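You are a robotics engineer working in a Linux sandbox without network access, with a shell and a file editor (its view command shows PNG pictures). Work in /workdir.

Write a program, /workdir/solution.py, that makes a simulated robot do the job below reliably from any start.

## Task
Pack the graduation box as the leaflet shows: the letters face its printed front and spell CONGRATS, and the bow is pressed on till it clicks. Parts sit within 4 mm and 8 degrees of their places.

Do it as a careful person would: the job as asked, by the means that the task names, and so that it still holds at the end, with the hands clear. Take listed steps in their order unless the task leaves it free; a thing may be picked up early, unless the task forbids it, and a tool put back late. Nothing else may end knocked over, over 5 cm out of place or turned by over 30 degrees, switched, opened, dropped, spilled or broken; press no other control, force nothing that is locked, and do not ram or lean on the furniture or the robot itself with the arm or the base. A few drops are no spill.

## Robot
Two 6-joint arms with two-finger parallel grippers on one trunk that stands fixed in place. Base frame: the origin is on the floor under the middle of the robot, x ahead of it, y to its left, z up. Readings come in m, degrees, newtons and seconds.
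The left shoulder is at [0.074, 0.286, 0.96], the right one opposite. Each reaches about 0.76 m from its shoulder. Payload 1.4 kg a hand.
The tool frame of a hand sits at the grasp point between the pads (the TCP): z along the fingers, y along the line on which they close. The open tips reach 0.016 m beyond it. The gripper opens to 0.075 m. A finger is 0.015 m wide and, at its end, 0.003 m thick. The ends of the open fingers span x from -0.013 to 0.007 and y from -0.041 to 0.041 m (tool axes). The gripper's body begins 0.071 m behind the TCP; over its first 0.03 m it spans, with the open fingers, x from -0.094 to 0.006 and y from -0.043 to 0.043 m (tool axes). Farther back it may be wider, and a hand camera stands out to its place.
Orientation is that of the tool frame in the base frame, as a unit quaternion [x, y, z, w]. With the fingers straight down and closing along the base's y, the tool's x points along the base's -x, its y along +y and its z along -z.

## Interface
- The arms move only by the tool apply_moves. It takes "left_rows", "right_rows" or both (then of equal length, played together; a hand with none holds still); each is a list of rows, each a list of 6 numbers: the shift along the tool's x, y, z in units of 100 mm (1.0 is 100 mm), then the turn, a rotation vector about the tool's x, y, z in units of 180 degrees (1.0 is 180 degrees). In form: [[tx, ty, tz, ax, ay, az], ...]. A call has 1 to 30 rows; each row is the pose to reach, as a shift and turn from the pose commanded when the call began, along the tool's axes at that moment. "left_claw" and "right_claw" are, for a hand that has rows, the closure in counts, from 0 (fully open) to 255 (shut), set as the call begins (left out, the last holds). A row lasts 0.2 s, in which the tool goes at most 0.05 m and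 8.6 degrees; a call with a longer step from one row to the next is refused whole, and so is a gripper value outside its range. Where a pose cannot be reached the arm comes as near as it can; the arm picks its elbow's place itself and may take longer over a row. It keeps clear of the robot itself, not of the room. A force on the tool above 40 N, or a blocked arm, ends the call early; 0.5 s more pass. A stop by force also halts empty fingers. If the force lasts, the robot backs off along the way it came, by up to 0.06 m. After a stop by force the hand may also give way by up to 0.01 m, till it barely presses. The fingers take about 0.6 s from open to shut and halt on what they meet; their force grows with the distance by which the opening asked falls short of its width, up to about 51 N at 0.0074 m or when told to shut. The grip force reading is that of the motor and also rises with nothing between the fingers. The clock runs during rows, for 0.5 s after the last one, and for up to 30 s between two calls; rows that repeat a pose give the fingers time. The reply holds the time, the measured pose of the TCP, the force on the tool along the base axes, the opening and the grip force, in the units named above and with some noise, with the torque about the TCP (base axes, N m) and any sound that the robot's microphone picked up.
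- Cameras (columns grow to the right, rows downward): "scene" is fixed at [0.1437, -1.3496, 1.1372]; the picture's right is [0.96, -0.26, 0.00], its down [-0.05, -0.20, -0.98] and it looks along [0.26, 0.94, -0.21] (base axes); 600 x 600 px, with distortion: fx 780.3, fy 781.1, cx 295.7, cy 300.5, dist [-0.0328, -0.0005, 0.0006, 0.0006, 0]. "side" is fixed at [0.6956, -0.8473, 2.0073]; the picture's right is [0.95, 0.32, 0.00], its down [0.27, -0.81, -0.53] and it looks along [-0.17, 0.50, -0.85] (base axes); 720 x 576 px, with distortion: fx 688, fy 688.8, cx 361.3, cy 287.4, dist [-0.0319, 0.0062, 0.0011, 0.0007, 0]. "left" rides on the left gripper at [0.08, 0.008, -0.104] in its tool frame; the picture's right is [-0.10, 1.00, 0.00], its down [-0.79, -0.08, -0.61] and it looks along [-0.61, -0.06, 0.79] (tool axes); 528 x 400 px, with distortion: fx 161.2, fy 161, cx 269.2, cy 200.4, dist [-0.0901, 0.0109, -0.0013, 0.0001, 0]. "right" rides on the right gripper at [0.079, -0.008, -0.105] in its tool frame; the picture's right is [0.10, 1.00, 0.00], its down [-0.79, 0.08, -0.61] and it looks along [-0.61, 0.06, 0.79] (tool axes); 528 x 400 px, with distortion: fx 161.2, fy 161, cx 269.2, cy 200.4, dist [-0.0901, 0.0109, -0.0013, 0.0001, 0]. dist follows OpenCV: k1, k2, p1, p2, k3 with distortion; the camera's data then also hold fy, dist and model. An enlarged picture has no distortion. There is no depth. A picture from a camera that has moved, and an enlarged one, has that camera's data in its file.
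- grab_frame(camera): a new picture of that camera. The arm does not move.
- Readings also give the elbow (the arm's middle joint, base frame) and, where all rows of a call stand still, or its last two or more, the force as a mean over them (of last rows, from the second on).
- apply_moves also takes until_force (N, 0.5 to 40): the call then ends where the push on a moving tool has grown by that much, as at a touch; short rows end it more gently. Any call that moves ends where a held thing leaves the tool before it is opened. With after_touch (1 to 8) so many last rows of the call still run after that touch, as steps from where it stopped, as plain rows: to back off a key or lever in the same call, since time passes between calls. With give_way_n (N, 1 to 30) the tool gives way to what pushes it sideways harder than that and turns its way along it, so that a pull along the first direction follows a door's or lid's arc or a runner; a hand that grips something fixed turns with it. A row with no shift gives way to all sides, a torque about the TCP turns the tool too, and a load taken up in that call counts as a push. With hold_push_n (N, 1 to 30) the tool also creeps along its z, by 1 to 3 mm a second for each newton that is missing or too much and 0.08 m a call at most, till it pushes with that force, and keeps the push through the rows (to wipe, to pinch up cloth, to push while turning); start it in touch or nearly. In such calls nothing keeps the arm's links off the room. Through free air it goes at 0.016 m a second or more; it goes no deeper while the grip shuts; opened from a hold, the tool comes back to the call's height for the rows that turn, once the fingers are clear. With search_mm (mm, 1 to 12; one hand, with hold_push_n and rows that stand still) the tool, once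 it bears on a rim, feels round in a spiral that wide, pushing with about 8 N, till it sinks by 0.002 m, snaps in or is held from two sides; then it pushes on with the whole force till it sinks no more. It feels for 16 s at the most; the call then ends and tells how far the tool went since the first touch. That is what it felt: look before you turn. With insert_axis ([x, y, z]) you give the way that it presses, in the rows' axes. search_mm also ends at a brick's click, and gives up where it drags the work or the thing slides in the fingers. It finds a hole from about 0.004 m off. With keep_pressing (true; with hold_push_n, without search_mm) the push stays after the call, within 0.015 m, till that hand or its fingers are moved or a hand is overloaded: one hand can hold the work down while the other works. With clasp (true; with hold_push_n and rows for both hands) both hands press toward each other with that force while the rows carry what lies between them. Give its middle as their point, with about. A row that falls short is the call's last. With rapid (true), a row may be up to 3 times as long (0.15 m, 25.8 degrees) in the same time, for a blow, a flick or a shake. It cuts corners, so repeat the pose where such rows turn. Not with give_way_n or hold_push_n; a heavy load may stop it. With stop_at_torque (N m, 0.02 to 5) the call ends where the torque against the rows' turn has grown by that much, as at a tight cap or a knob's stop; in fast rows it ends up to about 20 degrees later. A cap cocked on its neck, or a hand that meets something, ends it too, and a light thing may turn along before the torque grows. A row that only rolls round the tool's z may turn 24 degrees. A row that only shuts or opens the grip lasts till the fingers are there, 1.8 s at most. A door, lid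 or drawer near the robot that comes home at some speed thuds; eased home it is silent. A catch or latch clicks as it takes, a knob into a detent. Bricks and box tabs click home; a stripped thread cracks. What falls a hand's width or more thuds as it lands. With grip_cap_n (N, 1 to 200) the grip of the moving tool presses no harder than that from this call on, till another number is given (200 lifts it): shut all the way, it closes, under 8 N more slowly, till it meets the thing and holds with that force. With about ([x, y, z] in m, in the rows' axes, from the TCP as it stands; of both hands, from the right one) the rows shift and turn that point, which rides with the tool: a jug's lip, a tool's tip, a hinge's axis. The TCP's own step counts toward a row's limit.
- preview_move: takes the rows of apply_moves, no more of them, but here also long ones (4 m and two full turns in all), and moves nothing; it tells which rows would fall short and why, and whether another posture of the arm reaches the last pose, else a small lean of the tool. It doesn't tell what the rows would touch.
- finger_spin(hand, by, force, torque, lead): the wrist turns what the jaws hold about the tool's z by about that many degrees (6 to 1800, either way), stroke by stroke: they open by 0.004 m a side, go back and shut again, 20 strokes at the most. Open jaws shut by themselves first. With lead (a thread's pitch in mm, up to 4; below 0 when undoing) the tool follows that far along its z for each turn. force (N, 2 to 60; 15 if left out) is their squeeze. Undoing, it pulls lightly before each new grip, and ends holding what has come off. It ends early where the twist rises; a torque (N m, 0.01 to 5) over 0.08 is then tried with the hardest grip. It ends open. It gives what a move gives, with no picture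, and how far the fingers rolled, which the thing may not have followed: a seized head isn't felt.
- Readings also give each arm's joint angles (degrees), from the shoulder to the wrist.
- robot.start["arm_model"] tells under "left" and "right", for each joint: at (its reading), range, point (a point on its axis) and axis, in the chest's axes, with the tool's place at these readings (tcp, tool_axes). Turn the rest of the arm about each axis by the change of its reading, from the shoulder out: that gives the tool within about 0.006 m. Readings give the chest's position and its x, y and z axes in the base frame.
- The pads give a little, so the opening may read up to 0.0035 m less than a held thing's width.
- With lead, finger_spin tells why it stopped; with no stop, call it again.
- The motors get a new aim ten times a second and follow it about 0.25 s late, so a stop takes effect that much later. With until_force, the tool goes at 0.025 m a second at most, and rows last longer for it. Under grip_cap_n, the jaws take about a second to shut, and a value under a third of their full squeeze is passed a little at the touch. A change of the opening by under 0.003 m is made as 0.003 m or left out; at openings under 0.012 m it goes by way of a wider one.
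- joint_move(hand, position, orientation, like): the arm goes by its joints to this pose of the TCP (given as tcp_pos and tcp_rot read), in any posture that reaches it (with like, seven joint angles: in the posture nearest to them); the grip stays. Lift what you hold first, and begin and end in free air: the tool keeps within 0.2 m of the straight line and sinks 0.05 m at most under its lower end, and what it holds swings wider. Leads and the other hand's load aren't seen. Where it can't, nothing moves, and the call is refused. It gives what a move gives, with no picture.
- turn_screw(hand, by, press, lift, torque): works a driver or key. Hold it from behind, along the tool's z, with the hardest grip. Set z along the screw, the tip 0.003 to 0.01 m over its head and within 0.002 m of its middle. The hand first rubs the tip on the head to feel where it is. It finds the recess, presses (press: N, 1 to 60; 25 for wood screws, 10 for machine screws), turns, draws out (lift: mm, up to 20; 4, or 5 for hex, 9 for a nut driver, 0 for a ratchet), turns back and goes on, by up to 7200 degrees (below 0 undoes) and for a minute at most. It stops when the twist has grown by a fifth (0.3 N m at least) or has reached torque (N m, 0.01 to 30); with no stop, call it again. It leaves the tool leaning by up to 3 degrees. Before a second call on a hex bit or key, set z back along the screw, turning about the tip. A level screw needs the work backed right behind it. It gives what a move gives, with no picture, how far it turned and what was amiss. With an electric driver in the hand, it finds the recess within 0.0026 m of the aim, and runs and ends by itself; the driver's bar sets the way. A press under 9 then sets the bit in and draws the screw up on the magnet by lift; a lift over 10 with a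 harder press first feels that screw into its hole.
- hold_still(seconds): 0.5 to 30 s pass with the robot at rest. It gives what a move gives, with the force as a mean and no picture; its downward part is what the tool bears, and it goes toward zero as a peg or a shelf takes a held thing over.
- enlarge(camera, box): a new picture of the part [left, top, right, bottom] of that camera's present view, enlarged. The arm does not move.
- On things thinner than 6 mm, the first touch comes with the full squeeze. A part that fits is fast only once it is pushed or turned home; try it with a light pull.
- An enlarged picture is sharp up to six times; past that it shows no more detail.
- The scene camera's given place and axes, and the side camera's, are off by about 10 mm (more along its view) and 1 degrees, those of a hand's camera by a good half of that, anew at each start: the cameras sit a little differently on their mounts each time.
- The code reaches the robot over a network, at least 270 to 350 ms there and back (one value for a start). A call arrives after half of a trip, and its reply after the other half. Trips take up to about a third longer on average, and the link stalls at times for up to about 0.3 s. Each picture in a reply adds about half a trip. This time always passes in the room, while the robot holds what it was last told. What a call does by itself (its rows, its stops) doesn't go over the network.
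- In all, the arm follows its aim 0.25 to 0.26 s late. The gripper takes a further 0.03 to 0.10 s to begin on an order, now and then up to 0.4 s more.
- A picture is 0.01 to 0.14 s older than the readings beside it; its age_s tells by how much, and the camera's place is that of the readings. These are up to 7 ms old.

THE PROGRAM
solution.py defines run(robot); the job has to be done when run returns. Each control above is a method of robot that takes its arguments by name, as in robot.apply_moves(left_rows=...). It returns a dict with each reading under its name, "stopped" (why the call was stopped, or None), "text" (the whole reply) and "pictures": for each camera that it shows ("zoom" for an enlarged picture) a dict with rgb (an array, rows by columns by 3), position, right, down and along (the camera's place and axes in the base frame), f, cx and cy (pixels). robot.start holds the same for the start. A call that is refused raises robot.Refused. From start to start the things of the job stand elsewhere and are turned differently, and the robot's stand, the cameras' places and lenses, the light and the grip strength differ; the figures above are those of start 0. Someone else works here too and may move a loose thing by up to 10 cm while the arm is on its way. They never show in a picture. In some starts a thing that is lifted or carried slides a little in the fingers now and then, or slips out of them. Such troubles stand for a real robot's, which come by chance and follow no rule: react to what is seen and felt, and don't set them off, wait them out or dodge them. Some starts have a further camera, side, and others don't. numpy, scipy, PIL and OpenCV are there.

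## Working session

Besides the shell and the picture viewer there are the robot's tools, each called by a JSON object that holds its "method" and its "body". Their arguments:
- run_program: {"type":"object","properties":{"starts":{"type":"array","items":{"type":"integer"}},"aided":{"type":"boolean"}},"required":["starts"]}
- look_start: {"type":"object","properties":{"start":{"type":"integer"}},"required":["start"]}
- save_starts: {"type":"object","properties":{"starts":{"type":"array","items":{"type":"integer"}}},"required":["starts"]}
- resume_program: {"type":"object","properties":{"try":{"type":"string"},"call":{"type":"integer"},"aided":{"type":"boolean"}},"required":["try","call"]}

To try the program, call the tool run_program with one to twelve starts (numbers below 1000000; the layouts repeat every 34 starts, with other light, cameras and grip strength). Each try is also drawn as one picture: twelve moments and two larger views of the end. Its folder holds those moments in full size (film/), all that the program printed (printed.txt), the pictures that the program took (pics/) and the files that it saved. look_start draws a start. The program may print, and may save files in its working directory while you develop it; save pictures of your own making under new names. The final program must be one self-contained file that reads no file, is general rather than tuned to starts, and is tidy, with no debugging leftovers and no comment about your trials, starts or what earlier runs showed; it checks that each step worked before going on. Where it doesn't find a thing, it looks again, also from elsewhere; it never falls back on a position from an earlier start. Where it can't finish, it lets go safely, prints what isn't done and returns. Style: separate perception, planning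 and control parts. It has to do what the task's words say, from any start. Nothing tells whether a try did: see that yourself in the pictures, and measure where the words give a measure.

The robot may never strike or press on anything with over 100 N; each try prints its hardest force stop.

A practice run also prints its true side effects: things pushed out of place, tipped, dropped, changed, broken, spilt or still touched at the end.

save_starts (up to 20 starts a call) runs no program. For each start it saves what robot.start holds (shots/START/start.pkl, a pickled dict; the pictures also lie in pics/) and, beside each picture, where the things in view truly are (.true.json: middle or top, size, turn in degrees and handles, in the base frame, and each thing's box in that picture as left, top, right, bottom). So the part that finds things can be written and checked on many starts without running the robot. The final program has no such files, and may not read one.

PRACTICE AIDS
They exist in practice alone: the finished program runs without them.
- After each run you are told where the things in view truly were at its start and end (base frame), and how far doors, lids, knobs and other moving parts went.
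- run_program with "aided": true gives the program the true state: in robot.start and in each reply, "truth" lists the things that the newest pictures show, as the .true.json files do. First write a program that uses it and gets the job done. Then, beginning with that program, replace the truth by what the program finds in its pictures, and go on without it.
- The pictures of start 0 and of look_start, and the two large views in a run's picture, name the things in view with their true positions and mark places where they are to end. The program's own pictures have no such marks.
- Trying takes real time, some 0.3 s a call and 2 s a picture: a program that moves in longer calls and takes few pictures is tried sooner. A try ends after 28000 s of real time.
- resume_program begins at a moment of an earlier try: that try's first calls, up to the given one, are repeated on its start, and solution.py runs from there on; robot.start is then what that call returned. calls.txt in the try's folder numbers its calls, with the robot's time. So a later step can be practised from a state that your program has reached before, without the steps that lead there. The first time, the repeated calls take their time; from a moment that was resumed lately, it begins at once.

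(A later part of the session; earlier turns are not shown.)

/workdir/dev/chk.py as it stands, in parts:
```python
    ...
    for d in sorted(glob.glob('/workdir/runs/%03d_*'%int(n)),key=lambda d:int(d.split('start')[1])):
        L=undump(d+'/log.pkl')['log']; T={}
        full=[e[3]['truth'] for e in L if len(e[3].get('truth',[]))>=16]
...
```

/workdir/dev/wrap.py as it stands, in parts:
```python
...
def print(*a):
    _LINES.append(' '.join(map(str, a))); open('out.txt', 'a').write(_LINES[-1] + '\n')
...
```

```bash
cd /workdir/dev && sed -i 's/^        L=undump(d+/        if not os.path.exists(d+"\/log.pkl"): continue\n        L=undump(d+/' chk.py && python3 chk.py 073; cat ../src/10_geometry.py | head -60; cat ../src/30_vision.py
```

```text
start34 calls 886 moves 23 fails [] True s 0.996 ins 1.0/0 cake 2.5/0 pick 2.6/1
start36 calls 921 moves 25 fails ['151', '826'] True s 0.950 ins 0.1/1 cake 2.9/0 pick 3.7/1
start40 calls 1040 moves 25 fails ['881'] True s 0.935 ins 0.4/0 cake 2.0/0 pick 1.8/0
start49 calls 1001 moves 24 fails ['222'] True s 0.950 ins 0.9/0 cake 1.7/0 pick 2.6/0
start50 calls 942 moves 26 fails [] True s 0.975 ins 0.5/0 cake 2.4/0 pick 2.3/0
start80 calls 820 moves 20 fails ['724'] True s 1.000 ins 1.4/0 cake 3.5/0 pick 3.2/1
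start85 calls 922 moves 23 fails ['822'] True s 0.950 ins 1.4/0 cake 2.4/0 pick 1.8/1
start87 calls 1082 moves 28 fails ['522', '596', '758', '981'] True s 0.982 ins 1.5/0 cake 2.6/0 pick 3.6/1
start120 calls 907 moves 21 fails ['357', '821'] True s 0.964 ins 1.0/0 cake 2.7/0 pick 2.5/2
"""Packs the graduation cake box: insert, cakes, letter picks, lid and bow."""
import contextlib
import itertools
from dataclasses import dataclass, replace

import cv2
import numpy as np
from scipy.optimize import least_squares, linear_sum_assignment
from scipy.spatial import ConvexHull
from scipy.spatial.transform import Rotation

MM = 0.001
DEG = np.pi / 180
X, Y, Z = range(3)


class Trouble(Exception):
    """A step did not work as planned."""


class Stopped(Trouble):
    """The robot has ended a move early."""


class Lost(Trouble):
    """A thing is not where it was thought to be."""

    def __init__(self, thing):
        super().__init__(f"the {thing.name} is not where it was")
        self.thing = thing


class Unseen(Lost):
    """A picture does not show a thing where it was thought to be."""


# ======================================================================================
# Geometry. Poses are 4 x 4 matrices, or stacks of them.
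# ======================================================================================

def turn(axis, angle):
    angle = np.asarray(angle, float)
    pose = np.zeros(angle.shape + (4, 4)) + np.eye(4)
    i, j = (axis + 1) % 3, (axis + 2) % 3
    pose[..., i, i] = pose[..., j, j] = np.cos(angle)
    pose[..., j, i], pose[..., i, j] = np.sin(angle), -np.sin(angle)
    return pose


def shift(x=0.0, y=0.0, z=0.0):
    offset = np.stack(np.broadcast_arrays(x, y, z), -1)
    pose = np.zeros(offset.shape[:-1] + (4, 4)) + np.eye(4)
    pose[..., :3, 3] = offset
    return pose


def upright(x, y, z, yaw=0.0):
    return shift(x, y, z) @ turn(Z, yaw)




# ======================================================================================
# Perception: pictures, edges and the fitting of known shapes
# ======================================================================================

def sample(image, pixels):
    """Interpolated values at an array of pixel positions."""
    flat = np.asarray(pixels, np.float32).reshape(-1, 2)
    grid = np.resize(flat, (len(flat) // 256 + 1, 256, 2)) if len(flat) else np.zeros((1, 1, 2), np.float32)
    values = cv2.remap(image, grid, None, cv2.INTER_LINEAR, borderMode=cv2.BORDER_REPLICATE)
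    return values.reshape((-1,) + image.shape[2:])[:len(flat)].reshape(pixels.shape[:-1] + image.shape[2:])


def likeness(rgb, wanted):
    """Falls as the mix of red, green and blue departs from the wanted one, whatever the brightness."""
    mix, wanted = ((colour + 0.01) / (colour + 0.01).sum(-1, keepdims=True) for colour in (rgb, np.array(wanted)))
    miss, purer = (mix - wanted) / length(wanted - 1 / 3), unit_length(wanted - 1 / 3)
    # Shade makes a colour purer, and sheen makes it somewhat paler.
    excess = miss @ purer
    allowed = excess * np.clip(0.92 + excess, 0, 0.5)
    return -np.log(1 + length(miss - allowed[..., None] * purer) / 0.22)


def hull(pixels):
    """Indices of the convex outline, in the order that has the outside on the right."""
    return cv2.convexHull(np.asarray(pixels * 16, np.float32), clockwise=False, returnPoints=False).ravel()


def right_of(directions):
    return directions[..., ::-1] * [1, -1] / (length(directions)[..., None] + 1e-12)


def depth_in(polygon, points):
    """How far inside a convex polygon the points lie."""
    normals = right_of(np.roll(polygon, -1, 0) - polygon)
    return np.min(np.sum(polygon * normals, 1) - points @ normals.T, -1)


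class View:
    """An undistorted picture of a hand camera, with colours relative to the table's white."""

    def __init__(self, picture, white, joints, lag, gap, model):
        self.rgb = cv2.GaussianBlur(np.minimum(picture["rgb"] / white, 255 / white.max()).astype(np.float32), (0, 0), 0.7)
        self.focal, self.centre = picture["f"], np.array([picture["cx"], picture["cy"]])
        self.size = np.array(self.rgb.shape[1::-1])
        self.joints, self.lag, self.gap, self.model = joints, lag, gap, model
        self.colours = {}
        self.locate()

    def locate(self):
        """Takes the camera's place from the arm's model as it now stands."""
        self.pose = self.model.camera(self.joints + self.model.play(self.lag))
        self.hand = self.pose @ inverse(self.model.camera_in_hand)

    def project(self, points):
        local = (points - origin(self.pose)) @ self.pose[:3, :3]
        depth = np.maximum(local[..., 2], 0.005)
        return self.focal * local[..., :2] / depth[..., None] + self.centre, depth

    def colour(self, name):
        """For each pixel, how well it matches a named colour or a given (r, g, b)."""
        if name not in self.colours:
            self.colours[name] = (COLOURS[name](self.rgb) if name in COLOURS else likeness(self.rgb, name)).astype(np.float32)
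        return self.colours[name]

    def contains(self, pixels):
        return np.all((pixels > 3) & (pixels < self.size - 4), -1)

    def mask(self, solids, grow):
        mask = np.zeros(self.rgb.shape[:2], np.uint8)
        for solid in solids:
            pixels = np.clip(self.project(solid)[0], -4000, 4000)
            cv2.fillConvexPoly(mask, np.round(pixels[hull(pixels)]).astype(np.int32), 1)
        return cv2.dilate(mask, np.ones((2 * grow + 1,) * 2, np.uint8))

    def shows(self, pixels):
        """Whether the pixels are in the picture and not taken up by the hand."""
        if "hand" not in self.colours:
            body = lattice([-0.1, 0.006], [-0.06, 0.06], [-0.042, -0.07])
            solids = [carry(self.hand, solid) for solid in finger_solids(self.gap) + [body]]
            self.colours["hand"] = self.mask(solids, 2 + int(self.focal / 150)).astype(np.float32)
        return self.contains(pixels) & (sample(self.colours["hand"], pixels) < 0.5)


def silhouette(view, pose, solids, covers=(), spacing=4):
    """Points on the joint outline of convex solids, and the outward normals in the picture."""
    outlines = []
    for solid in list(solids) + list(covers):
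        solid = part_above(solid, carry(inverse(view.pose) @ pose, solid)[:, 2] - 0.006)
        if len(solid) > 2:
            pixels, depth = view.project(carry(pose, solid))
            order = hull(pixels)
            outlines.append((solid[order], pixels[order], depth[order]))
    points, normals = [np.zeros((0, 3))], [np.zeros((0, 2))]
    for index, (corners, pixels, depth) in enumerate(outlines[:len(solids)]):
        sides = np.roll(pixels, -1, 0) - pixels
        ends = np.r_[0, np.cumsum(length(sides))]
        along = np.arange(spacing / 2, min(ends[-1], 20000), spacing)
        a = np.searchsorted(ends, along) - 1
        b = (a + 1) % len(corners)
        share = (along - ends[a]) / length(sides)[a]
        spots = pixels[a] + share[:, None] * sides[a]
        keep = view.contains(spots)
        for other, outline in enumerate(outlines):
            if other != index:
                keep &= depth_in(outline[1], spots) < (0.0 if other > index else -0.05)
        share = share * depth[a] / (share * depth[a] + (1 - share) * depth[b])
        points.append((corners[a] + share[:, None] * (corners[b] - corners[a]))[keep])
        normals.append(right_of(sides[a])[keep])
    return np.concatenate(points), np.concatenate(normals)


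def picture_normals(view, pose, points, tangents, outward):
    """Normals in the picture of curves in space, on the side to which the outward vectors point."""
    pixels = view.project(carry(pose, points))[0]
    normals = right_of(view.project(carry(pose, points + 0.1 * MM * tangents))[0] - pixels)
    side = np.sum((view.project(carry(pose, points + 0.1 * MM * outward))[0] - pixels) * normals, 1)
    return normals * np.where(side < 0, -1, 1)[:, None]


def find_edges(view, colour, pixels, normals, reach):
    """Along each normal, the place within reach (pixels) where the colour ends, and if there is one."""
    steps = np.arange(-np.ceil(reach) - 3, np.ceil(reach) + 4)
    profile = sample(view.colour(colour), pixels[:, None] + steps[:, None] * normals[:, None])
    fall = (profile[:, :-6] + profile[:, 1:-5] + profile[:, 2:-4]
            - profile[:, 4:-2] - profile[:, 5:-1] - profile[:, 6:]) / 3
    fall = np.minimum(length(fall), 0.5 + 0.1 * length(fall)) if fall.ndim == 3 else fall
    best = np.argmax(fall - 0.25 * (steps[3:-3] / reach) ** 2, 1)
    offset = steps[3:-3][best]
    steps = np.arange(-3.5, 3.6, 0.5)
    colours = sample(view.rgb, pixels[:, None] + (offset[:, None] + steps)[..., None] * normals[:, None])
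    contrast = colours[:, :3].mean(1) - colours[:, -3:].mean(1)
    slope = np.maximum(-np.diff(np.einsum("ntc,nc->nt", colours, contrast), axis=1), 0)
    slope = np.maximum(slope - 0.4 * slope.max(1, keepdims=True), 0) + 1e-12
    offset = offset + slope @ (steps[:-1] + 0.25) / slope.sum(1)
    return pixels + offset[:, None] * normals, fall[np.arange(len(best)), best] > 0.35


@dataclass
class Fit:
    """A pose, the share of the contour's points that lie on edges, and that share for its ends or its sides alone."""

    pose: np.ndarray
    information: np.ndarray
    support: float
    weakest: float
    points: int

    @property
    def trust(self):
        """A long thing that has been shifted lengthways still fits well at its sides."""
        return min(self.support, self.weakest + 0.2)

    @property
    def evidence(self):
        """For comparing attitudes, which show more or less of the contour."""
        return (self.support - 0.35) * self.points


def visible_contour(view, shape, pose, blockers):
    for points, normals, colour in shape.contour(view, pose):
        world = carry(pose, points)
        pixels = view.project(world)[0]
        keep = view.contains(pixels) if shape.is_hand else view.shows(pixels)
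        for blocker in blockers:
            keep &= ~blocker.hides(origin(view.pose), world)
        if keep.any():
            yield points[keep], normals[keep], colour


def fit_shape(views, shape, pose, spread, reaches, blockers=(), prior=None):
    """Moves the shape onto the edges of the pictures.

    The spread is how far it may differ from the prior, in its own axes. Each of the reaches is
    one round, in which edges are looked for that far from the shape's contour.
    """
    prior = pose if prior is None else prior
    stiffness = np.diag(1 / np.square(spread))
    for reach in reaches:
        matches = []
        for view in views:
            for points, normals, colour in visible_contour(view, shape, pose, blockers):
                pixels, depth = view.project(carry(pose, points))
                edges, found = find_edges(view, colour, pixels, normals, max(2.5, reach * view.focal / depth.mean()))
                matches.append((view, points, normals, edges, found))
        for _ in range(3):
            information, pull = np.zeros((6, 6)), stiffness @ unscrew(inverse(pose) @ prior)
            outward, close = np.zeros((0, 3)), np.zeros(0, bool)
            for view, points, normals, edges, found in matches:
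                pixels, depth = view.project(carry(pose, points))
                zoom = view.focal / depth
                miss = np.sum((edges - pixels) * normals, 1)
                slope = np.c_[normals, -np.sum(normals * (pixels - view.centre), 1) / view.focal] * zoom[:, None]
                slope = slope @ view.pose[:3, :3].T @ pose[:3, :3]
                noise = 0.35 + zoom * reach / 6
                outward, close = np.r_[outward, slope], np.r_[close, found & (np.abs(miss) < 2 * noise)]
                slope = np.c_[slope, np.cross(points, slope)]
                weight = found * min(1, 40 / (found.sum() + 1)) / (noise ** 2 + miss ** 2)
                information += slope.T @ (weight[:, None] * slope)
                pull += slope.T @ (weight * miss)
            pose = pose @ screw(np.linalg.solve(information + stiffness, pull))
    ends = np.abs(outward[:, 0]) > np.abs(outward[:, 1])
    weakest = min((close[part].sum() + 2) / (part.sum() + 2) for part in (ends, ~ends))
    return Fit(pose, information, close.sum() / max(len(close), 1), weakest, len(close))


def contrast(views, colour, marked, blank, poses):
    """For each pose, the colour's mean at the marked points less that at the blank ones."""
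    means = []
    for points in (marked, blank):
        amount, count = 0.0, 0.2 * len(points)
        for view in views:
            pixels = view.project(carry(poses, points))[0]
            seen = view.shows(pixels)
            amount, count = amount + np.sum(seen * sample(view.colour(colour), pixels), -1), count + seen.sum(-1)
        means.append((amount, count - 0.2 * len(points), count))
    (on, on_count, on_full), (off, off_count, off_full) = means
    trust = np.minimum(on_count / on_full, off_count / off_full)
    return trust * (on / np.maximum(on_count, 1) - off / np.maximum(off_count, 1))


def climb(score, pose, reach, step, yaw_reach, yaw_step):
    """The pose nearby with the best score, from a coarse grid and a finer one."""
    for spans in ((reach, step, yaw_reach, yaw_step), (step, step / 3, yaw_step, yaw_step / 3)):
        shifts, yaws = (np.arange(-span, span + by / 2, by) for span, by in (spans[:2], spans[2:]))
        x, y, yaw = lattice(shifts, shifts, yaws).T
        poses = pose @ upright(x, y, 0, yaw)
        pose = poses[np.argmax(score(poses))]
    return pose


PLAN_CELL = 3 * MM
PLAN_X, PLAN_Y = np.arange(0.1, 1.0, PLAN_CELL), np.arange(-0.8, 0.8, PLAN_CELL)


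def plan_map(views, colour, height):
    """Where the views agree that the colour is at this height; one half where none shows anything."""
    points = lattice(PLAN_X, PLAN_Y, [height])
    layers = []
    for view in views:
        pixels = view.project(points)[0]
        ray = points - origin(view.pose)
        seen = view.shows(pixels) & (length(ray[:, :2]) < -1.9 * ray[:, 2])
        layers.append(np.where(seen, sample(view.colour(colour), pixels), np.nan))
    layers = np.sort(layers, 0)
    lowest = np.take_along_axis(layers, np.isfinite(layers).sum(0, keepdims=True) // 4, 0)
    return np.nan_to_num(lowest, nan=0.5).astype(np.float32).reshape(len(PLAN_X), len(PLAN_Y))


def candidates(views, shape, table, count=1, allowed=None):
    """The places on the table where the shape's pattern shows best, as (score, pose)."""
    plan = plan_map(views, shape.plan_colour, table + shape.plan_height * shape.unit)
    reach = int(1.25 * shape.radius / PLAN_CELL) + 3
    x, y = np.mgrid[-reach:reach + 1, -reach:reach + 1] * PLAN_CELL / shape.unit
    scores = []
    for yaw in shape.plan_yaws:
        inside, outside = shape.pattern(x * np.cos(yaw) + y * np.sin(yaw), y * np.cos(yaw) - x * np.sin(yaw))
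        scores.append(cv2.filter2D(plan, -1, (inside / inside.sum() - outside / outside.sum()).astype(np.float32)))
    score, which, spots = np.max(scores, 0).ravel(), np.argmax(scores, 0).ravel(), lattice(PLAN_X, PLAN_Y)
    if allowed:
        score[~allowed(spots)] = -1
    found = []
    for _ in range(count):
        best = np.argmax(score)
        found.append((float(score[best]), shape.from_plan(views, upright(*spots[best], table, shape.plan_yaws[which[best]]))))
        score[length(spots - spots[best]) < 0.04] = -1
    return found


def patches(views, tint, radius, table, allowed, count=4):
    """The points at which all views show a patch of that colour and radius best."""
    heights, scores = table + np.arange(4, 115, 10) * MM, []
    distance = np.hypot(*np.mgrid[-15:16, -15:16]) * PLAN_CELL / radius
    inside, ring = distance < 0.9, (distance > 1.2) & (distance < 1.7)
    kernel = (inside / inside.sum() - 0.7 * ring / ring.sum()).astype(np.float32)
    for height in heights:
        pixels = [view.project(lattice(PLAN_X, PLAN_Y, [height]))[0].reshape(len(PLAN_X), -1, 2) for view in views]
        plans = [view.shows(spots) * np.exp(sample(view.colour(tint), spots)) for view, spots in zip(views, pixels)]
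        scores.append(np.min([cv2.filter2D(plan, -1, kernel) for plan in plans], 0))
    score, points, found = np.stack(scores, -1).ravel(), lattice(PLAN_X, PLAN_Y, heights), []
    points = points[np.argsort(-score)[:20000]]
    points = points[allowed(points)]
    while len(points) and len(found) < count:
        found.append(points[0])
        points = points[length((points - points[0]) * [1, 1, 0.2]) > 2 * radius]
    return found


class Eye:
    """The camera on one hand."""

    WIDE = (100, 20, 440, 277)
    FINGERS = (180, 150, 360, 286)

    def __init__(self, robot, arm):
        self.robot, self.arm = robot, arm
        first = robot.start["pictures"][arm.side]
        self.lens = first["f"], np.array([first["cx"], first["cy"]]), first["dist"]
        self.size = np.array(first["rgb"].shape[1::-1])
        self.mount = inverse(arm.reading) @ self.stated_pose(first)
        arm.model.mount = arm.model.camera_in_hand = self.mount
        self.tints, self.level = [], 180.0

    @staticmethod
    def stated_pose(picture):
        pose = shift(*picture["position"])
        pose[:3, :3] = Rotation.from_matrix(np.c_[picture["right"], picture["down"], picture["along"]]).as_matrix()
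        return pose

    def look(self, box=WIDE):
        picture = self.robot.enlarge(camera=self.arm.side, box=[int(edge) for edge in box])["pictures"]["zoom"]
        joints = self.arm.model.backward(self.stated_pose(picture) @ inverse(self.mount))
        return View(picture, self.white(picture["rgb"]), joints, self.arm.lag, self.arm.gap, self.arm.model)

    def white(self, rgb):
        """The table's colour in this picture: the camera's tint at the picture's exposure."""
        pixels = cv2.resize(np.asarray(rgb, np.float32), None, fx=0.25, fy=0.25, interpolation=cv2.INTER_AREA).reshape(-1, 3)
        if len(self.tints) < 15:
            usable = pixels[pixels.max(1) < 245]
            bright = np.median(usable[usable.min(1) >= np.percentile(usable.min(1), 70)], 0)
            self.tints.append(bright / bright.mean())
        tint = np.median(self.tints, 0)
        plain = pixels / tint
        plain = plain[(saturation(plain) < 0.05) & (plain.min(1) > 90)]
        if len(plain) > 0.03 * len(pixels):
            self.level = np.percentile(plain.mean(1), 65)
        return (tint * self.level).astype(np.float32)

    def look_at(self, points):
        """A picture that is filled by the points."""
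        focal, centre, distortion = self.lens
        local = carry(inverse(self.arm.model.camera(self.arm.joints)), points)
        rays = np.clip(local[:, :2] / np.maximum(local[:, 2:], 0.01), -1.5, 1.5)
        radius = np.sum(rays ** 2, 1, keepdims=True)
        pixels = centre + focal * rays * (1 + distortion[0] * radius + distortion[1] * radius ** 2)
        low, high = pixels.min(0), pixels.max(0)
        half = self.size / 2 * np.clip(np.max((high - low) / self.size), 1 / 6, 0.68)
        middle = np.clip((low + high) / 2, half, self.size - half)
        return self.look(np.r_[middle - half, middle + half])
```

```bash
cd /workdir/dev && cat wrap.py x7.py; dmesg 2>/dev/null | tail -5; ls ../runs/073_start38/.link | tail -3;  ls ../runs/073_start38/.link | wc -l; du -sh ../runs/073_start38 ../runs/073_start34
```

```text
# ---------------- development wrapper ----------------
import pickle as _pk, time as _time, copy as _copy
class Spy:
    def __init__(s, robot):
        s._r = robot; s.start = robot.start; s.Refused = robot.Refused; s.n = 0; s.log = []
    def __getattr__(s, name):
        if name.startswith('__'): raise AttributeError(name)
        def call(**kw):
            s.n += 1
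            r = getattr(s._r, name)(**kw)
            e = {k: v for k, v in r.items() if k != 'pictures'}
            if r.get('pictures'): e['cam'] = {k: v for k, v in r['pictures']['zoom'].items() if k != 'rgb'}
            s.log.append((s.n, name, kw, e))
            extra = [l for l in r['text'].split('\n') if not l.startswith(('clock', 'left', 'right', 'chest', 'force stops', 'stops so far'))] if name != 'enlarge' else []
            if r.get('stopped') or extra: print('  [%d] STOPPED %s' % (s.n, [x[:70] for x in extra]))
            if (r.get('stopped') or extra) and 'grip_cap_n' not in kw and any(np.any(v) for k, v in kw.items() if 'rows' in k): _b.print('[%d] %s' % (s.n, str(r['stopped'] or extra).split(': ')[-1][:22]), end='; ')
            return r
        return call
class _P(_pk.Pickler):
    def persistent_id(s, o): return 'robot' if isinstance(o, Spy) else None
    def reducer_override(s, o):
        if isinstance(o, type) and o.__name__ in globals() and globals()[o.__name__] is o and o.__module__ == Spy.__module__:
            return eval, ("__import__('builtins')._G['%s']" % o.__name__,)
        if isinstance(o, View):
            d = dict(o.__dict__); d['rgb'] = None; d['colours'] = {}
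            return object.__new__, (View,), d
        return NotImplemented
import builtins as _b; _b._G = globals()
def dump(o, name):
    with open(name, 'wb') as f: _P(f).dump(o)
def undump(name, robot=None):
    u = type('U', (_pk.Unpickler,), dict(persistent_load=lambda s, p: robot))(open(name, 'rb')); return u.load()
VIEWS = []
_look = Eye.look
def _look2(self, box=Eye.WIDE):
    v = _look(self, box); v.call = self.robot.n; v.side = self.arm.side; v.white = (np.median(self.tints, 0) * self.level).astype(np.float32)
    c = _copy.copy(v); c.rgb = None; c.colours = {}; VIEWS.append(c); return v
Eye.look = _look2
MOVES = []
_follow = Arm.follow
def _follow2(self, path, free=True, **o):
    q0 = self.joints; r = _follow(self, path, free, **o)
    MOVES.append(dict(call=self.robot.n, side=self.side, q0=q0, goal=np.array(path[-1]), q=self.joints, cmd=self.command, free=free, stopped=r)); return r
Arm.follow = _follow2
def finish(spy):
    dump(dict(views=VIEWS, moves=MOVES, log=spy.log), 'log.pkl')
NOTES = []
def _truth(spy, thing):
    col = dict(zip(LETTERS, 'red orange yellow green teal blue purple pink'.split()))
    nm = col[thing.name[-1]] + ' letter' if thing.name.startswith('pick') else thing.name.replace(' cake', ' bite')
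    T = [t for t in spy.log[-1][3].get('truth', []) if nm in t['name']]
    return min(T, key=lambda t: length(np.array(t['centre']) - thing.middle)) if T else None
def describe(thing, mv):
    if not mv.seat or not (thing.is_askew or not mv.seat.base.shape): return ''
    h = thing.pose @ mv.grasp
    return 'lean %d hand %d -> %s lean %d' % (lean(thing.pose) / DEG, np.arctan2(-h[2, 0], -h[2, 2]) / DEG, mv.seat.base.name, lean(mv.seat.pose) / DEG)
def note(kind, thing, a, b):
    spy = _b._SPY; f = lambda v: ' '.join('%5.1f' % x for x in v)
    if isinstance(b, Fit):
        d = unscrew(b.pose @ inverse(thing.pose)); d[:3] = origin(b.pose) - origin(thing.pose)
        t = _truth(spy, thing); e = ''
        if t: e = ' | truth ' + f((carry(b.pose, [0, 0, (t['foot_top_z'][1] - t['foot_top_z'][0]) / 2]) - t['centre']) / MM) + ' yaw %.1f' % (wrap(heading(b.pose) - t['yaw'] * DEG - np.pi / 2, np.pi / 4 if 'cake' in thing.name else np.pi) / DEG)
        NOTES.append(dict(kind=kind, name=thing.name, shape=thing.shape, before=thing.pose.copy(), fit=b, calls=[v.call for v in a], truth=t, blockers=[(o.shape, o.pose.copy()) for o in _b._JOB.scene.others(thing)]))
        print('[%d] %-7s %-10s sup %.2f n %3d d %s | %s%s' % (spy.n, kind, thing.name[:10], b.support, b.points, f(d[:3] / MM), f(d[3:] / DEG), e))
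    elif kind == 'miss': print('[%d] miss    %-10s max %.1f z %s' % (spy.n, thing.name[:10], length(a[:, :2]).max() / MM, f([a[:, 2].min() / MM, a[:, 2].max() / MM]))); NOTES.append(dict(kind=kind, name=thing.name, call=spy.n, miss=a))
    elif kind == 'stand':
        t = _truth(spy, thing); B = _truth(spy, _b._JOB.scene.box); e = ''
        if t and B: e = 'truth ' + f(carry(inverse(upright(*B['centre'], B['yaw'] * DEG)), t['centre'])[:2] / MM - np.array(SLOTS[LETTERS.index(thing.name[-1])]) * max(B['size']) / .278) + ' tilt %d' % t['tilt']
        print('[%d] stand   %-10s %s yaw %.1f %s' % (spy.n, thing.name, f(carry(inverse(a), b)[:2] / MM), wrap(heading(thing.pose) - heading(a), np.pi) / DEG, e))
    elif kind == 'seen': print('[%d] seen    %s' % (spy.n, thing.name), ['%.2f/%d/%d' % (x.support, x.points, lean(x.pose) / DEG) for x in b], (lambda t: t and t['tilt'])(_truth(spy, thing)))
    elif kind == 'lost': print('[%d] LOST %s' % (spy.n, thing.name)); _b.print('[%d] lost %s' % (spy.n, thing.name), end='; ')
    elif kind == 'move': print('==', thing.name, a.side, 'tilt %d cost %.1f' % (round((np.pi - lean(a.grasp)) / DEG), a.cost), describe(thing, a))
    elif kind == 'result':
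        m = inverse(a.pose) @ thing.pose; print('[%d] result  %-10s %s yaw %.1f %s' % (spy.n, thing.name[:10], f(origin(m) / MM), wrap(heading(m), np.pi) / DEG, a.holds(thing))); snapshot(spy, _b._JOB)
    else:
        p = PAD; az = b.model.azimuth(origin(a)); d = turn(Z, -az)[:3, :3] @ (carry(b.pose, p) - carry(a, p)); r = turn(Z, -az)[:3, :3] @ unscrew(b.pose @ inverse(a))[3:]
        NOTES.append(dict(kind=kind, name=thing.name, d=d, r=r, call=spy.n, joints=b.joints, gap=b.gap))
        print('[%d] %-7s %-10s err %s | %s gap %.1f grip %.1f F %s J3 %d' % (spy.n, kind, thing.name[:10], f(d / MM), f(r / DEG), b.gap / MM, b.reply[b.side + '_gripper_force'], f(b.reply[b.side + '_force']), b.joints[2] / DEG))
def finish(spy):
    dump(dict(views=VIEWS, moves=MOVES, log=spy.log, notes=NOTES), 'log.pkl')
def snapshot(spy, job):
    job.box_views = []; dump(job, 'job%d.pkl' % spy.n)
_LINES = []
def print(*a):
    _LINES.append(' '.join(map(str, a))); open('out.txt', 'a').write(_LINES[-1] + '\n')
def resume(robot):
    """Continues from a snapshot if this is a resumed try."""
    spy = _b._SPY = Spy(robot); np.set_printoptions(precision=1, suppress=True, linewidth=170)
    if robot.start['clock'] > 1:
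        import io, base64, zlib
        u = type('U', (_pk.Unpickler,), dict(persistent_load=lambda s, p: spy))(io.BytesIO(zlib.decompress(base64.b85decode(SNAP)))); job = u.load(); spy.n = SNAP_N
        for arm in job.arms.values(): arm.note(robot.start); arm.__dict__.setdefault('weight', 0.0)
        _b._JOB = job; job.planner.__dict__.setdefault('dead_ends', [])
        for t in job.scene.things: t.__dict__.setdefault('false_alarms', 0)
        for t in job.seats.values(): t.__dict__.setdefault('attitude', np.eye(4))
        for t in job.scene.things: t.shape.__init__(t.shape.unit / MM, *([t.shape.colour, t.name[-1]] if isinstance(t.shape, Pick) else [getattr(t.shape, 'tint', None)]))
    else:
        job = _b._JOB = Job(spy); job.calibrate(); job.survey(); del job.to_do[:2]; snapshot(spy, job)
    return spy, job
def run(robot):
    import traceback
    try: spy, job = resume(robot); job.pack(); job.stand_clear(); _b.print('DONE')
    except Trouble as e: _b.print('TROUBLE', e)
    except Exception as e: print(traceback.format_exc()); _b.print('CRASH', repr(e)[:100])
    finally: finish(_b._SPY)
call99
pid
up
906
52M	../runs/073_start38
100M	../runs/073_start34
```

```bash
cd /workdir/dev && python3 -c "
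from PIL import Image; import glob
for f in sorted(glob.glob('/workdir/runs/073_start34/pics/*.png'))[:400:60]: print(f, Image.open(f).size)"; cat o.sh; for s in 40 85; do echo; echo "#### $s"; awk '/^== lid/{p=1} p' ../runs/073_start$s/out.txt | cut -c1-110 | head -75; done
```

```text
/workdir/runs/073_start34/pics/000_left.png (528, 400)
/workdir/runs/073_start34/pics/165_zoom.png (528, 399)
/workdir/runs/073_start34/pics/381_zoom.png (528, 399)
/workdir/runs/073_start34/pics/576_zoom.png (528, 399)
/workdir/runs/073_start34/pics/732_zoom.png (528, 399)
/workdir/runs/073_start34/pics/890_zoom.png (528, 399)
#!/bin/bash
# o.sh run start from to
awk -v a=$3 -v b=$4 '{ if (match($0,/\[[0-9]+\]/)) n=substr($0,RSTART+1,RLENGTH-2)+0; if (n>=a && n<=b) print }' /workdir/runs/$(printf %03d $1)_start$2/out.txt | sed -E 's/ +/ /g; s/stopped in row//; s/; the comma.*//' | cut -c1-${5:-120}

#### 40
== lid left tilt 40 cost 7.2 lean 0 hand 40 -> table lean 0
[860] locate  lid        sup 1.00 n  84 d  -0.4   0.8   1.5 |   0.0   0.0   1.1
[862] locate  lid        sup 1.00 n 119 d  -2.2   0.4   0.9 |   0.3   0.1  -0.1
[864] down    lid        err   1.3  -0.7   1.9 |   0.0  -0.0   0.0 gap 44.1 grip 0.1 F  -0.3   0.1   1.2 J3 65
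[866] locate  lid        sup 1.00 n 111 d  -0.8   0.0  -0.1 |   0.4   0.2  -0.1
[867] gripped lid        err   2.0  -1.4   1.9 |   0.1   0.0  -0.0 gap 19.7 grip 16.2 F  -0.7  -0.8   1.0 J3 6
[871] hold    lid        sup 1.00 n 112 d  -0.7   0.2   0.1 |   0.1   1.0   0.0
[871] miss    lid        max 2.3 z  17.7  23.1
[872] hover   lid        err  -0.6   0.5  -1.8 |   0.1   0.4   0.2 gap 19.7 grip 15.6 F   0.0   0.8  -0.3 J3 1
[874] hold    lid        sup 1.00 n 112 d  -0.7   0.1   0.0 |   0.1   1.0   0.0
[874] miss    lid        max 1.0 z  -2.4  -0.9
[875] seated  lid        err  -0.5   0.3   2.3 |  -0.0   0.1  -0.0 gap 19.7 grip 16.2 F  -0.2  -1.2   0.6 J3 1
[877] hold    lid        sup 1.00 n 112 d  -1.8   0.1   0.2 |   0.1   1.7   0.0
[877] miss    lid        max 2.2 z   0.4   4.1
[881] locate  lid        sup 0.99 n 121 d   1.3   0.2   2.7 |   0.2   0.2   0.1
[881] result  lid        -412.6 113.7  -3.1 yaw 27.2 False
== lid left tilt 20 cost 3.3 
[884] locate  lid        sup 0.93 n  76 d  -2.9  -1.7   0.4 |   0.1   0.0   0.0
[886] locate  lid        sup 0.93 n  72 d  -0.4  -0.8   0.1 |   0.2   0.1  -0.0
[888] down    lid        err   0.6   0.7   0.2 |   0.3  -0.2  -0.1 gap 43.7 grip 0.0 F   0.5  -0.2   0.9 J3 79
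[890] locate  lid        sup 0.92 n  71 d  -1.2  -0.1   0.4 |   0.2   0.1  -0.0
[891] gripped lid        err   2.0   0.4   0.1 |   0.3  -0.3  -0.1 gap 19.5 grip 16.5 F   1.7   0.5   0.8 J3 7
[896] hold    lid        sup 0.76 n  67 d  -0.3   0.0   0.6 |   0.4   0.8  -0.3
[897] locate  box        sup 0.89 n 218 d   1.2   0.5   0.3 |   0.1  -0.0   0.0 | truth  -0.8  -2.8   2.4 yaw 
[897] miss    lid        max 34.5 z  89.9  94.7
[898] hover   lid        err  -3.6  -0.2  -4.8 |  -0.1   1.0   0.1 gap 19.5 grip 17.3 F  -0.8   1.7  -0.8 J3 5
[900] hold    lid        sup 0.85 n 100 d   3.3   0.1   0.6 |   0.7   0.2  -0.6
[901] locate  box        sup 0.85 n 218 d   0.3   0.5  -0.3 |   0.1  -0.0  -0.0 | truth  -1.7  -2.7   1.8 yaw 
[901] miss    lid        max 3.2 z  -6.6  -2.4
[903] hover   lid        err   1.3   0.4   1.0 |  -0.0  -0.5  -0.0 gap 19.5 grip 17.0 F  -0.2   0.1  -0.2 J3 5
[905] hold    lid        sup 0.82 n 100 d  -0.1   0.0   0.0 |  -0.0   0.0  -0.1
[906] locate  box        sup 0.86 n 212 d   0.4   0.6  -0.3 |   0.0  -0.0  -0.0 | truth  -1.6  -2.6   1.8 yaw 
[906] miss    lid        max 2.3 z  -0.4   2.1
[908] hover   lid        err   0.7  -0.1   2.7 |   0.2  -0.2  -0.2 gap 19.5 grip 16.9 F  -0.1   0.3  -0.2 J3 5
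[910] hold    lid        sup 0.84 n 100 d  -0.1  -0.0  -0.1 |  -0.0   0.0  -0.1
[911] locate  box        sup 0.86 n 214 d   0.5   0.6  -0.4 |   0.0  -0.0   0.0 | truth  -1.6  -2.7   1.7 yaw 
[911] miss    lid        max 1.9 z   1.6   2.6
[916] seated  lid        err   2.2   1.2   2.1 |   0.0  -0.4  -0.2 gap 19.5 grip 17.1 F  -2.6   3.1  -1.1 J3 5
[918] hold    lid        sup 0.74 n  97 d  -1.6   0.9  -0.3 |   0.7   1.1  -0.7
[918] miss    lid        max 3.3 z  -0.0   4.4
[922] locate  lid        sup 0.67 n  76 d  -2.6  -0.4   1.4 |  -0.0   0.0   0.5
[922] result  lid         -0.0  -1.5   1.4 yaw -0.3 True
== bow right tilt 12 cost 0.3 
[928] locate  bow        sup 0.97 n 164 d   1.0   0.8  -0.8 |  -0.0   0.1   0.1
[930] locate  bow        sup 0.99 n 232 d  -1.1  -0.2  -0.3 |  -0.1   0.2   0.0
[932] down    bow        err  -0.8  -1.3  -0.4 |  -0.1  -0.1  -0.0 gap 60.7 grip 0.0 F   0.0   1.0  -0.6 J3 86
[934] locate  bow        sup 1.00 n 223 d  -0.2  -1.0   0.1 |  -0.1   0.2  -0.0
[935] gripped bow        err  -0.6   0.1  -0.2 |   0.2  -0.1  -0.3 gap 38.4 grip 1.3 F  -0.6   1.1   0.3 J3 86
[940] hold    bow        sup 0.81 n 124 d   0.5  -0.1  -0.4 |  -1.0  -0.2  -0.4
[941] locate  lid        sup 0.55 n  73 d  -1.3  -0.4   1.6 |   0.1   0.1  -0.1
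[941] miss    bow        max 0.8 z  16.5  16.5
[942] hover   bow        err   0.5  -0.2  -0.6 |   0.0  -0.2  -0.2 gap 45.1 grip 6.9 F   2.9   2.0   0.7 J3 75
[944] hold    bow        sup 0.94 n 149 d  -0.3  -0.4   0.4 |  -0.4   0.3   0.3
[945] locate  lid        sup 0.59 n  63 d   0.0  -1.0   0.0 |   0.1   0.1   0.1
[945] miss    bow        max 1.1 z  -0.4  -0.4
[946] seated  bow        err  -3.1   2.4   8.1 |   0.6   0.4   0.4 gap 45.1 grip 6.0 F  -1.2  -0.7   4.9 J3 77
[948] hold    bow        sup 0.86 n 160 d   2.6  -0.2   1.8 |   0.9  -7.4  -0.6
[948] miss    bow        max 1.4 z   9.8   9.8
[953] hold    bow        sup 0.99 n 158 d   2.8  -0.8   1.5 |  -1.0  -7.5  -0.5
[954] locate  lid        sup 0.45 n  49 d  -0.1   1.4  -1.7 |   0.0   0.0   0.4
[954] LOST lid
[961] again   lid        sup 0.56 n  68 d   0.4  -0.5  -0.5 |  -0.1  -0.0   1.6
[962] again   lid        sup 0.33 n  83 d  11.4   6.7  -0.7 |  -0.1   0.0   8.7
[963] again   lid        sup 0.15 n  71 d  -8.8  -2.2  -3.2 |  -0.0  -0.1   3.8
[968] again   lid        sup 0.75 n  84 d   1.2  -1.1  -0.9 |  -0.2   0.1  -0.4
[973] hold    bow        sup 0.93 n 158 d   2.8  -0.7   1.4 |  -0.8  -7.6  -0.6
[974] locate  lid        sup 0.42 n  57 d  -0.1   3.0  -2.6 |   0.0   0.0  -0.1
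[974] LOST lid
[981] again   lid        sup 0.51 n  69 d  -0.1   0.1   0.6 |  -0.2   0.0   1.6
[982] again   lid        sup 0.12 n  93 d  -0.5  -3.9  -1.5 |   0.0  -0.1  -0.5
[983] again   lid        sup 0.54 n  69 d   0.0   1.1   0.5 |  -0.2   0.0   0.6
[987] again   lid        sup 0.65 n  89 d  -0.1  -0.2   0.1 |  -0.3   0.0  -0.3
[992] hold    bow        sup 0.94 n 157 d   2.7  -0.6   1.4 |  -0.7  -7.7  -0.6
[993] locate  lid        sup 0.43 n  56 d  -0.2   5.7  -3.0 |  -0.0  -0.0  -0.2
[993] miss    bow        max 34.6 z 106.9 106.9

#### 85
== lid left tilt 44 cost 8.3 lean 0 hand 44 -> table lean 0
[800] locate  lid        sup 0.99 n  82 d  -1.1  -0.8   1.3 |   0.2   0.1  -1.6
[802] locate  lid        sup 0.97 n 154 d  -1.5   1.5   1.5 |   0.5   0.1  -0.3
[804] down    lid        err   0.6   0.0   0.6 |  -0.1  -0.0   0.1 gap 44.2 grip 0.2 F   0.5  -0.2   0.7 J3 65
[806] locate  lid        sup 0.97 n 158 d  -0.8   0.0   0.1 |   0.5  -0.0  -0.2
[807] gripped lid        err   1.5  -0.3   0.3 |  -0.1  -0.1   0.2 gap 19.8 grip 16.5 F   0.5  -0.3   1.4 J3 6
[812] hold    lid        sup 0.97 n 158 d  -0.4   1.2   0.0 |   0.8   0.1  -0.1
[812] miss    lid        max 2.7 z  63.7  67.8
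[813] hover   lid        err  -0.9   0.5  -0.4 |  -0.2   0.3   0.2 gap 19.8 grip 16.2 F   1.1   0.5  -0.4 J3 1
[815] hold    lid        sup 0.97 n 159 d  -0.4   1.2   0.0 |   0.7   0.0  -0.1
[815] miss    lid        max 1.3 z  -1.0   0.6
[816] seated  lid        err   2.9   1.4   3.1 |   0.6  -0.8   0.1 gap 20.0 grip 16.7 F   0.2   0.5   1.3 J3 1
[818] hold    lid        sup 0.97 n 158 d  -1.4   1.3  -0.1 |   0.9   0.8  -0.6
[818] miss    lid        max 4.9 z   1.0   5.5
[822] locate  lid        sup 0.97 n 148 d   1.9   0.0   3.3 |   0.4  -0.0   0.2
[822] result  lid        -403.8 102.7  -3.4 yaw 19.6 False
== lid left tilt 20 cost 3.8 
[825] locate  lid        sup 0.99 n  79 d  -2.1  -1.9  -1.7 |   0.3   0.1   0.4
[827] locate  lid        sup 0.99 n  76 d  -0.0  -0.0   0.5 |   0.3   0.1   0.0
[829] down    lid        err  -2.0   0.2   1.0 |  -0.1   0.3   0.1 gap 43.9 grip 0.2 F  -0.1  -1.6   2.1 J3 88
[831] locate  lid        sup 0.97 n  73 d  -0.2   0.5  -0.3 |   0.2   0.1  -0.1
[832] gripped lid        err  -0.8  -0.4   1.5 |   0.0   0.2   0.2 gap 20.0 grip 15.8 F  -1.1  -0.4   0.6 J3 8
[837] hold    lid        sup 0.96 n  68 d  -0.9   1.1   0.9 |   0.7   1.1  -0.4
[838] locate  box        sup 0.45 n 200 d  10.0   2.9  -2.5 |   0.1  -0.1   3.9 | truth   7.9   1.4   1.8 yaw 
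[838] miss    lid        max 35.1 z  90.8  98.5
[839] hover   lid        err  -1.7  -0.0  -5.0 |   0.1   0.4   0.1 gap 20.0 grip 16.5 F  -0.5  -0.1  -0.9 J3 5
[841] hold    lid        sup 0.99 n  68 d  -1.4   0.9   1.2 |   0.4   1.0  -0.4
[842] locate  box        sup 0.90 n 216 d   0.7   0.1  -1.1 |   0.0  -0.0   0.1 | truth  -1.4  -1.3   3.2 yaw 
[842] miss    lid        max 3.5 z  -4.7  -3.3
[844] hover   lid        err  -0.4   0.2  -2.2 |  -0.0   0.1   0.4 gap 20.0 grip 16.0 F   0.3  -0.1  -0.3 J3 5
[846] hold    lid        sup 0.99 n  68 d  -1.2   0.9   1.2 |   0.4   1.1  -0.5
[847] locate  box        sup 0.91 n 213 d   0.0  -0.1   0.2 |   0.0  -0.0   0.0 | truth  -1.4  -1.4   3.5 yaw 
[847] miss    lid        max 2.1 z  -2.7  -2.2
[852] seated  lid        err   2.4   0.4   2.0 |  -0.1  -0.1   0.1 gap 20.0 grip 15.9 F  -3.3   2.6  -2.1 J3 5
[854] hold    lid        sup 0.88 n 103 d  -2.4   1.2   1.2 |   0.7   2.3  -1.1
[854] miss    lid        max 2.6 z  -0.3   4.8
[858] locate  lid        sup 0.86 n  81 d  -3.4  -0.4   1.7 |  -0.1   0.1   0.4
[858] result  lid          0.9  -2.7   1.7 yaw -0.1 True
== bow left tilt 28 cost 1.3 
[861] locate  bow        sup 0.99 n 183 d   1.3  -0.1   0.1 |   0.3   0.1  -0.1
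[863] locate  bow        sup 1.00 n 197 d  -1.0  -0.6  -0.6 |   0.3  -0.0  -0.1
[865] down    bow        err   1.1   0.5   0.4 |   0.0  -0.2  -0.0 gap 63.0 grip 0.0 F  -0.2   0.7   1.2 J3 85
[867] locate  bow        sup 0.99 n 176 d  -0.7   0.1  -0.3 |   0.3   0.2  -0.1
[868] gripped bow        err   2.0   0.7   0.5 |  -0.0  -0.3   0.1 gap 38.9 grip 7.5 F   0.0   0.6   2.0 J3 85
[873] hold    bow        sup 1.00 n  98 d   0.8  -0.3  -0.4 |   0.9  -0.1   0.4
[874] locate  lid        sup 0.86 n 108 d  -0.4  -0.1   0.5 |  -0.1   0.1  -0.1
[874] miss    bow        max 2.1 z  18.1  18.1
[875] hover   bow        err   0.5   0.3   0.5 |   0.1  -0.2  -0.0 gap 44.9 grip 8.4 F   3.1  -2.0   0.9 J3 71
[877] hold    bow        sup 0.97 n 116 d   0.2   0.2   0.1 |   0.9   0.4  -0.0
[878] locate  lid        sup 0.87 n 108 d   0.8   0.7  -0.5 |  -0.1   0.0  -0.0
[878] LOST lid
[885] again   lid        sup 0.96 n  92 d   0.8   1.1  -0.9 |  -0.2   0.4  -0.8
[890] hold    bow        sup 0.99 n 117 d   0.3   0.2   0.0 |   0.9   0.5  -0.2
[891] locate  lid        sup 0.91 n 113 d  -1.4  -1.5   2.6 |  -0.0   0.1  -0.1
[891] miss    bow        max 11.9 z 118.9 118.9
[892] hover   bow        err   0.0   0.6   1.2 |  -0.1   0.2   0.3 gap 45.1 grip 6.4 F   1.0  -0.8   0.7 J3 70
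[894] hold    bow        sup 0.94 n 116 d   0.1   0.2   0.1 |   0.8   0.5  -0.2
[895] locate  lid        sup 0.96 n 100 d  -0.7  -0.3  -0.9 |  -0.2   0.1  -0.1
[895] miss    bow        max 1.2 z   2.1   2.1
[896] seated  bow        err   0.0  -0.2   0.6 |  -0.1   0.2  -0.1 gap 45.1 grip 6.3 F   0.4   0.1   1.0 J3 73
[898] hold    bow        sup 0.74 n 116 d   0.1   0.3   0.2 |   0.8   0.1  -0.0
[898] miss    bow        max 0.4 z   0.5   0.5
[901] locate  bow        sup 0.74 n 201 d   0.7   0.9   0.6 |   0.0   0.1  -0.6
[907] locate  bow        sup 0.68 n 190 d   0.2   0.1  -0.1 |  -0.2   0.0  -0.2
[909] locate  bow        sup 0.71 n 187 d  -1.0   0.6  -1.6 |  -0.1   0.2   0.1
[911] down    bow        err  -1.6  -0.6   1.1 |  -0.1   0.4  -0.1 gap 0.0 grip 20.0 F  -0.7   0.0   3.8 J3 74
[913] locate  bow        sup 0.74 n 176 d   0.1  -0.3   0.2 |  -0.2   0.2  -0.1
  [917] STOPPED ['heard: snap']
```

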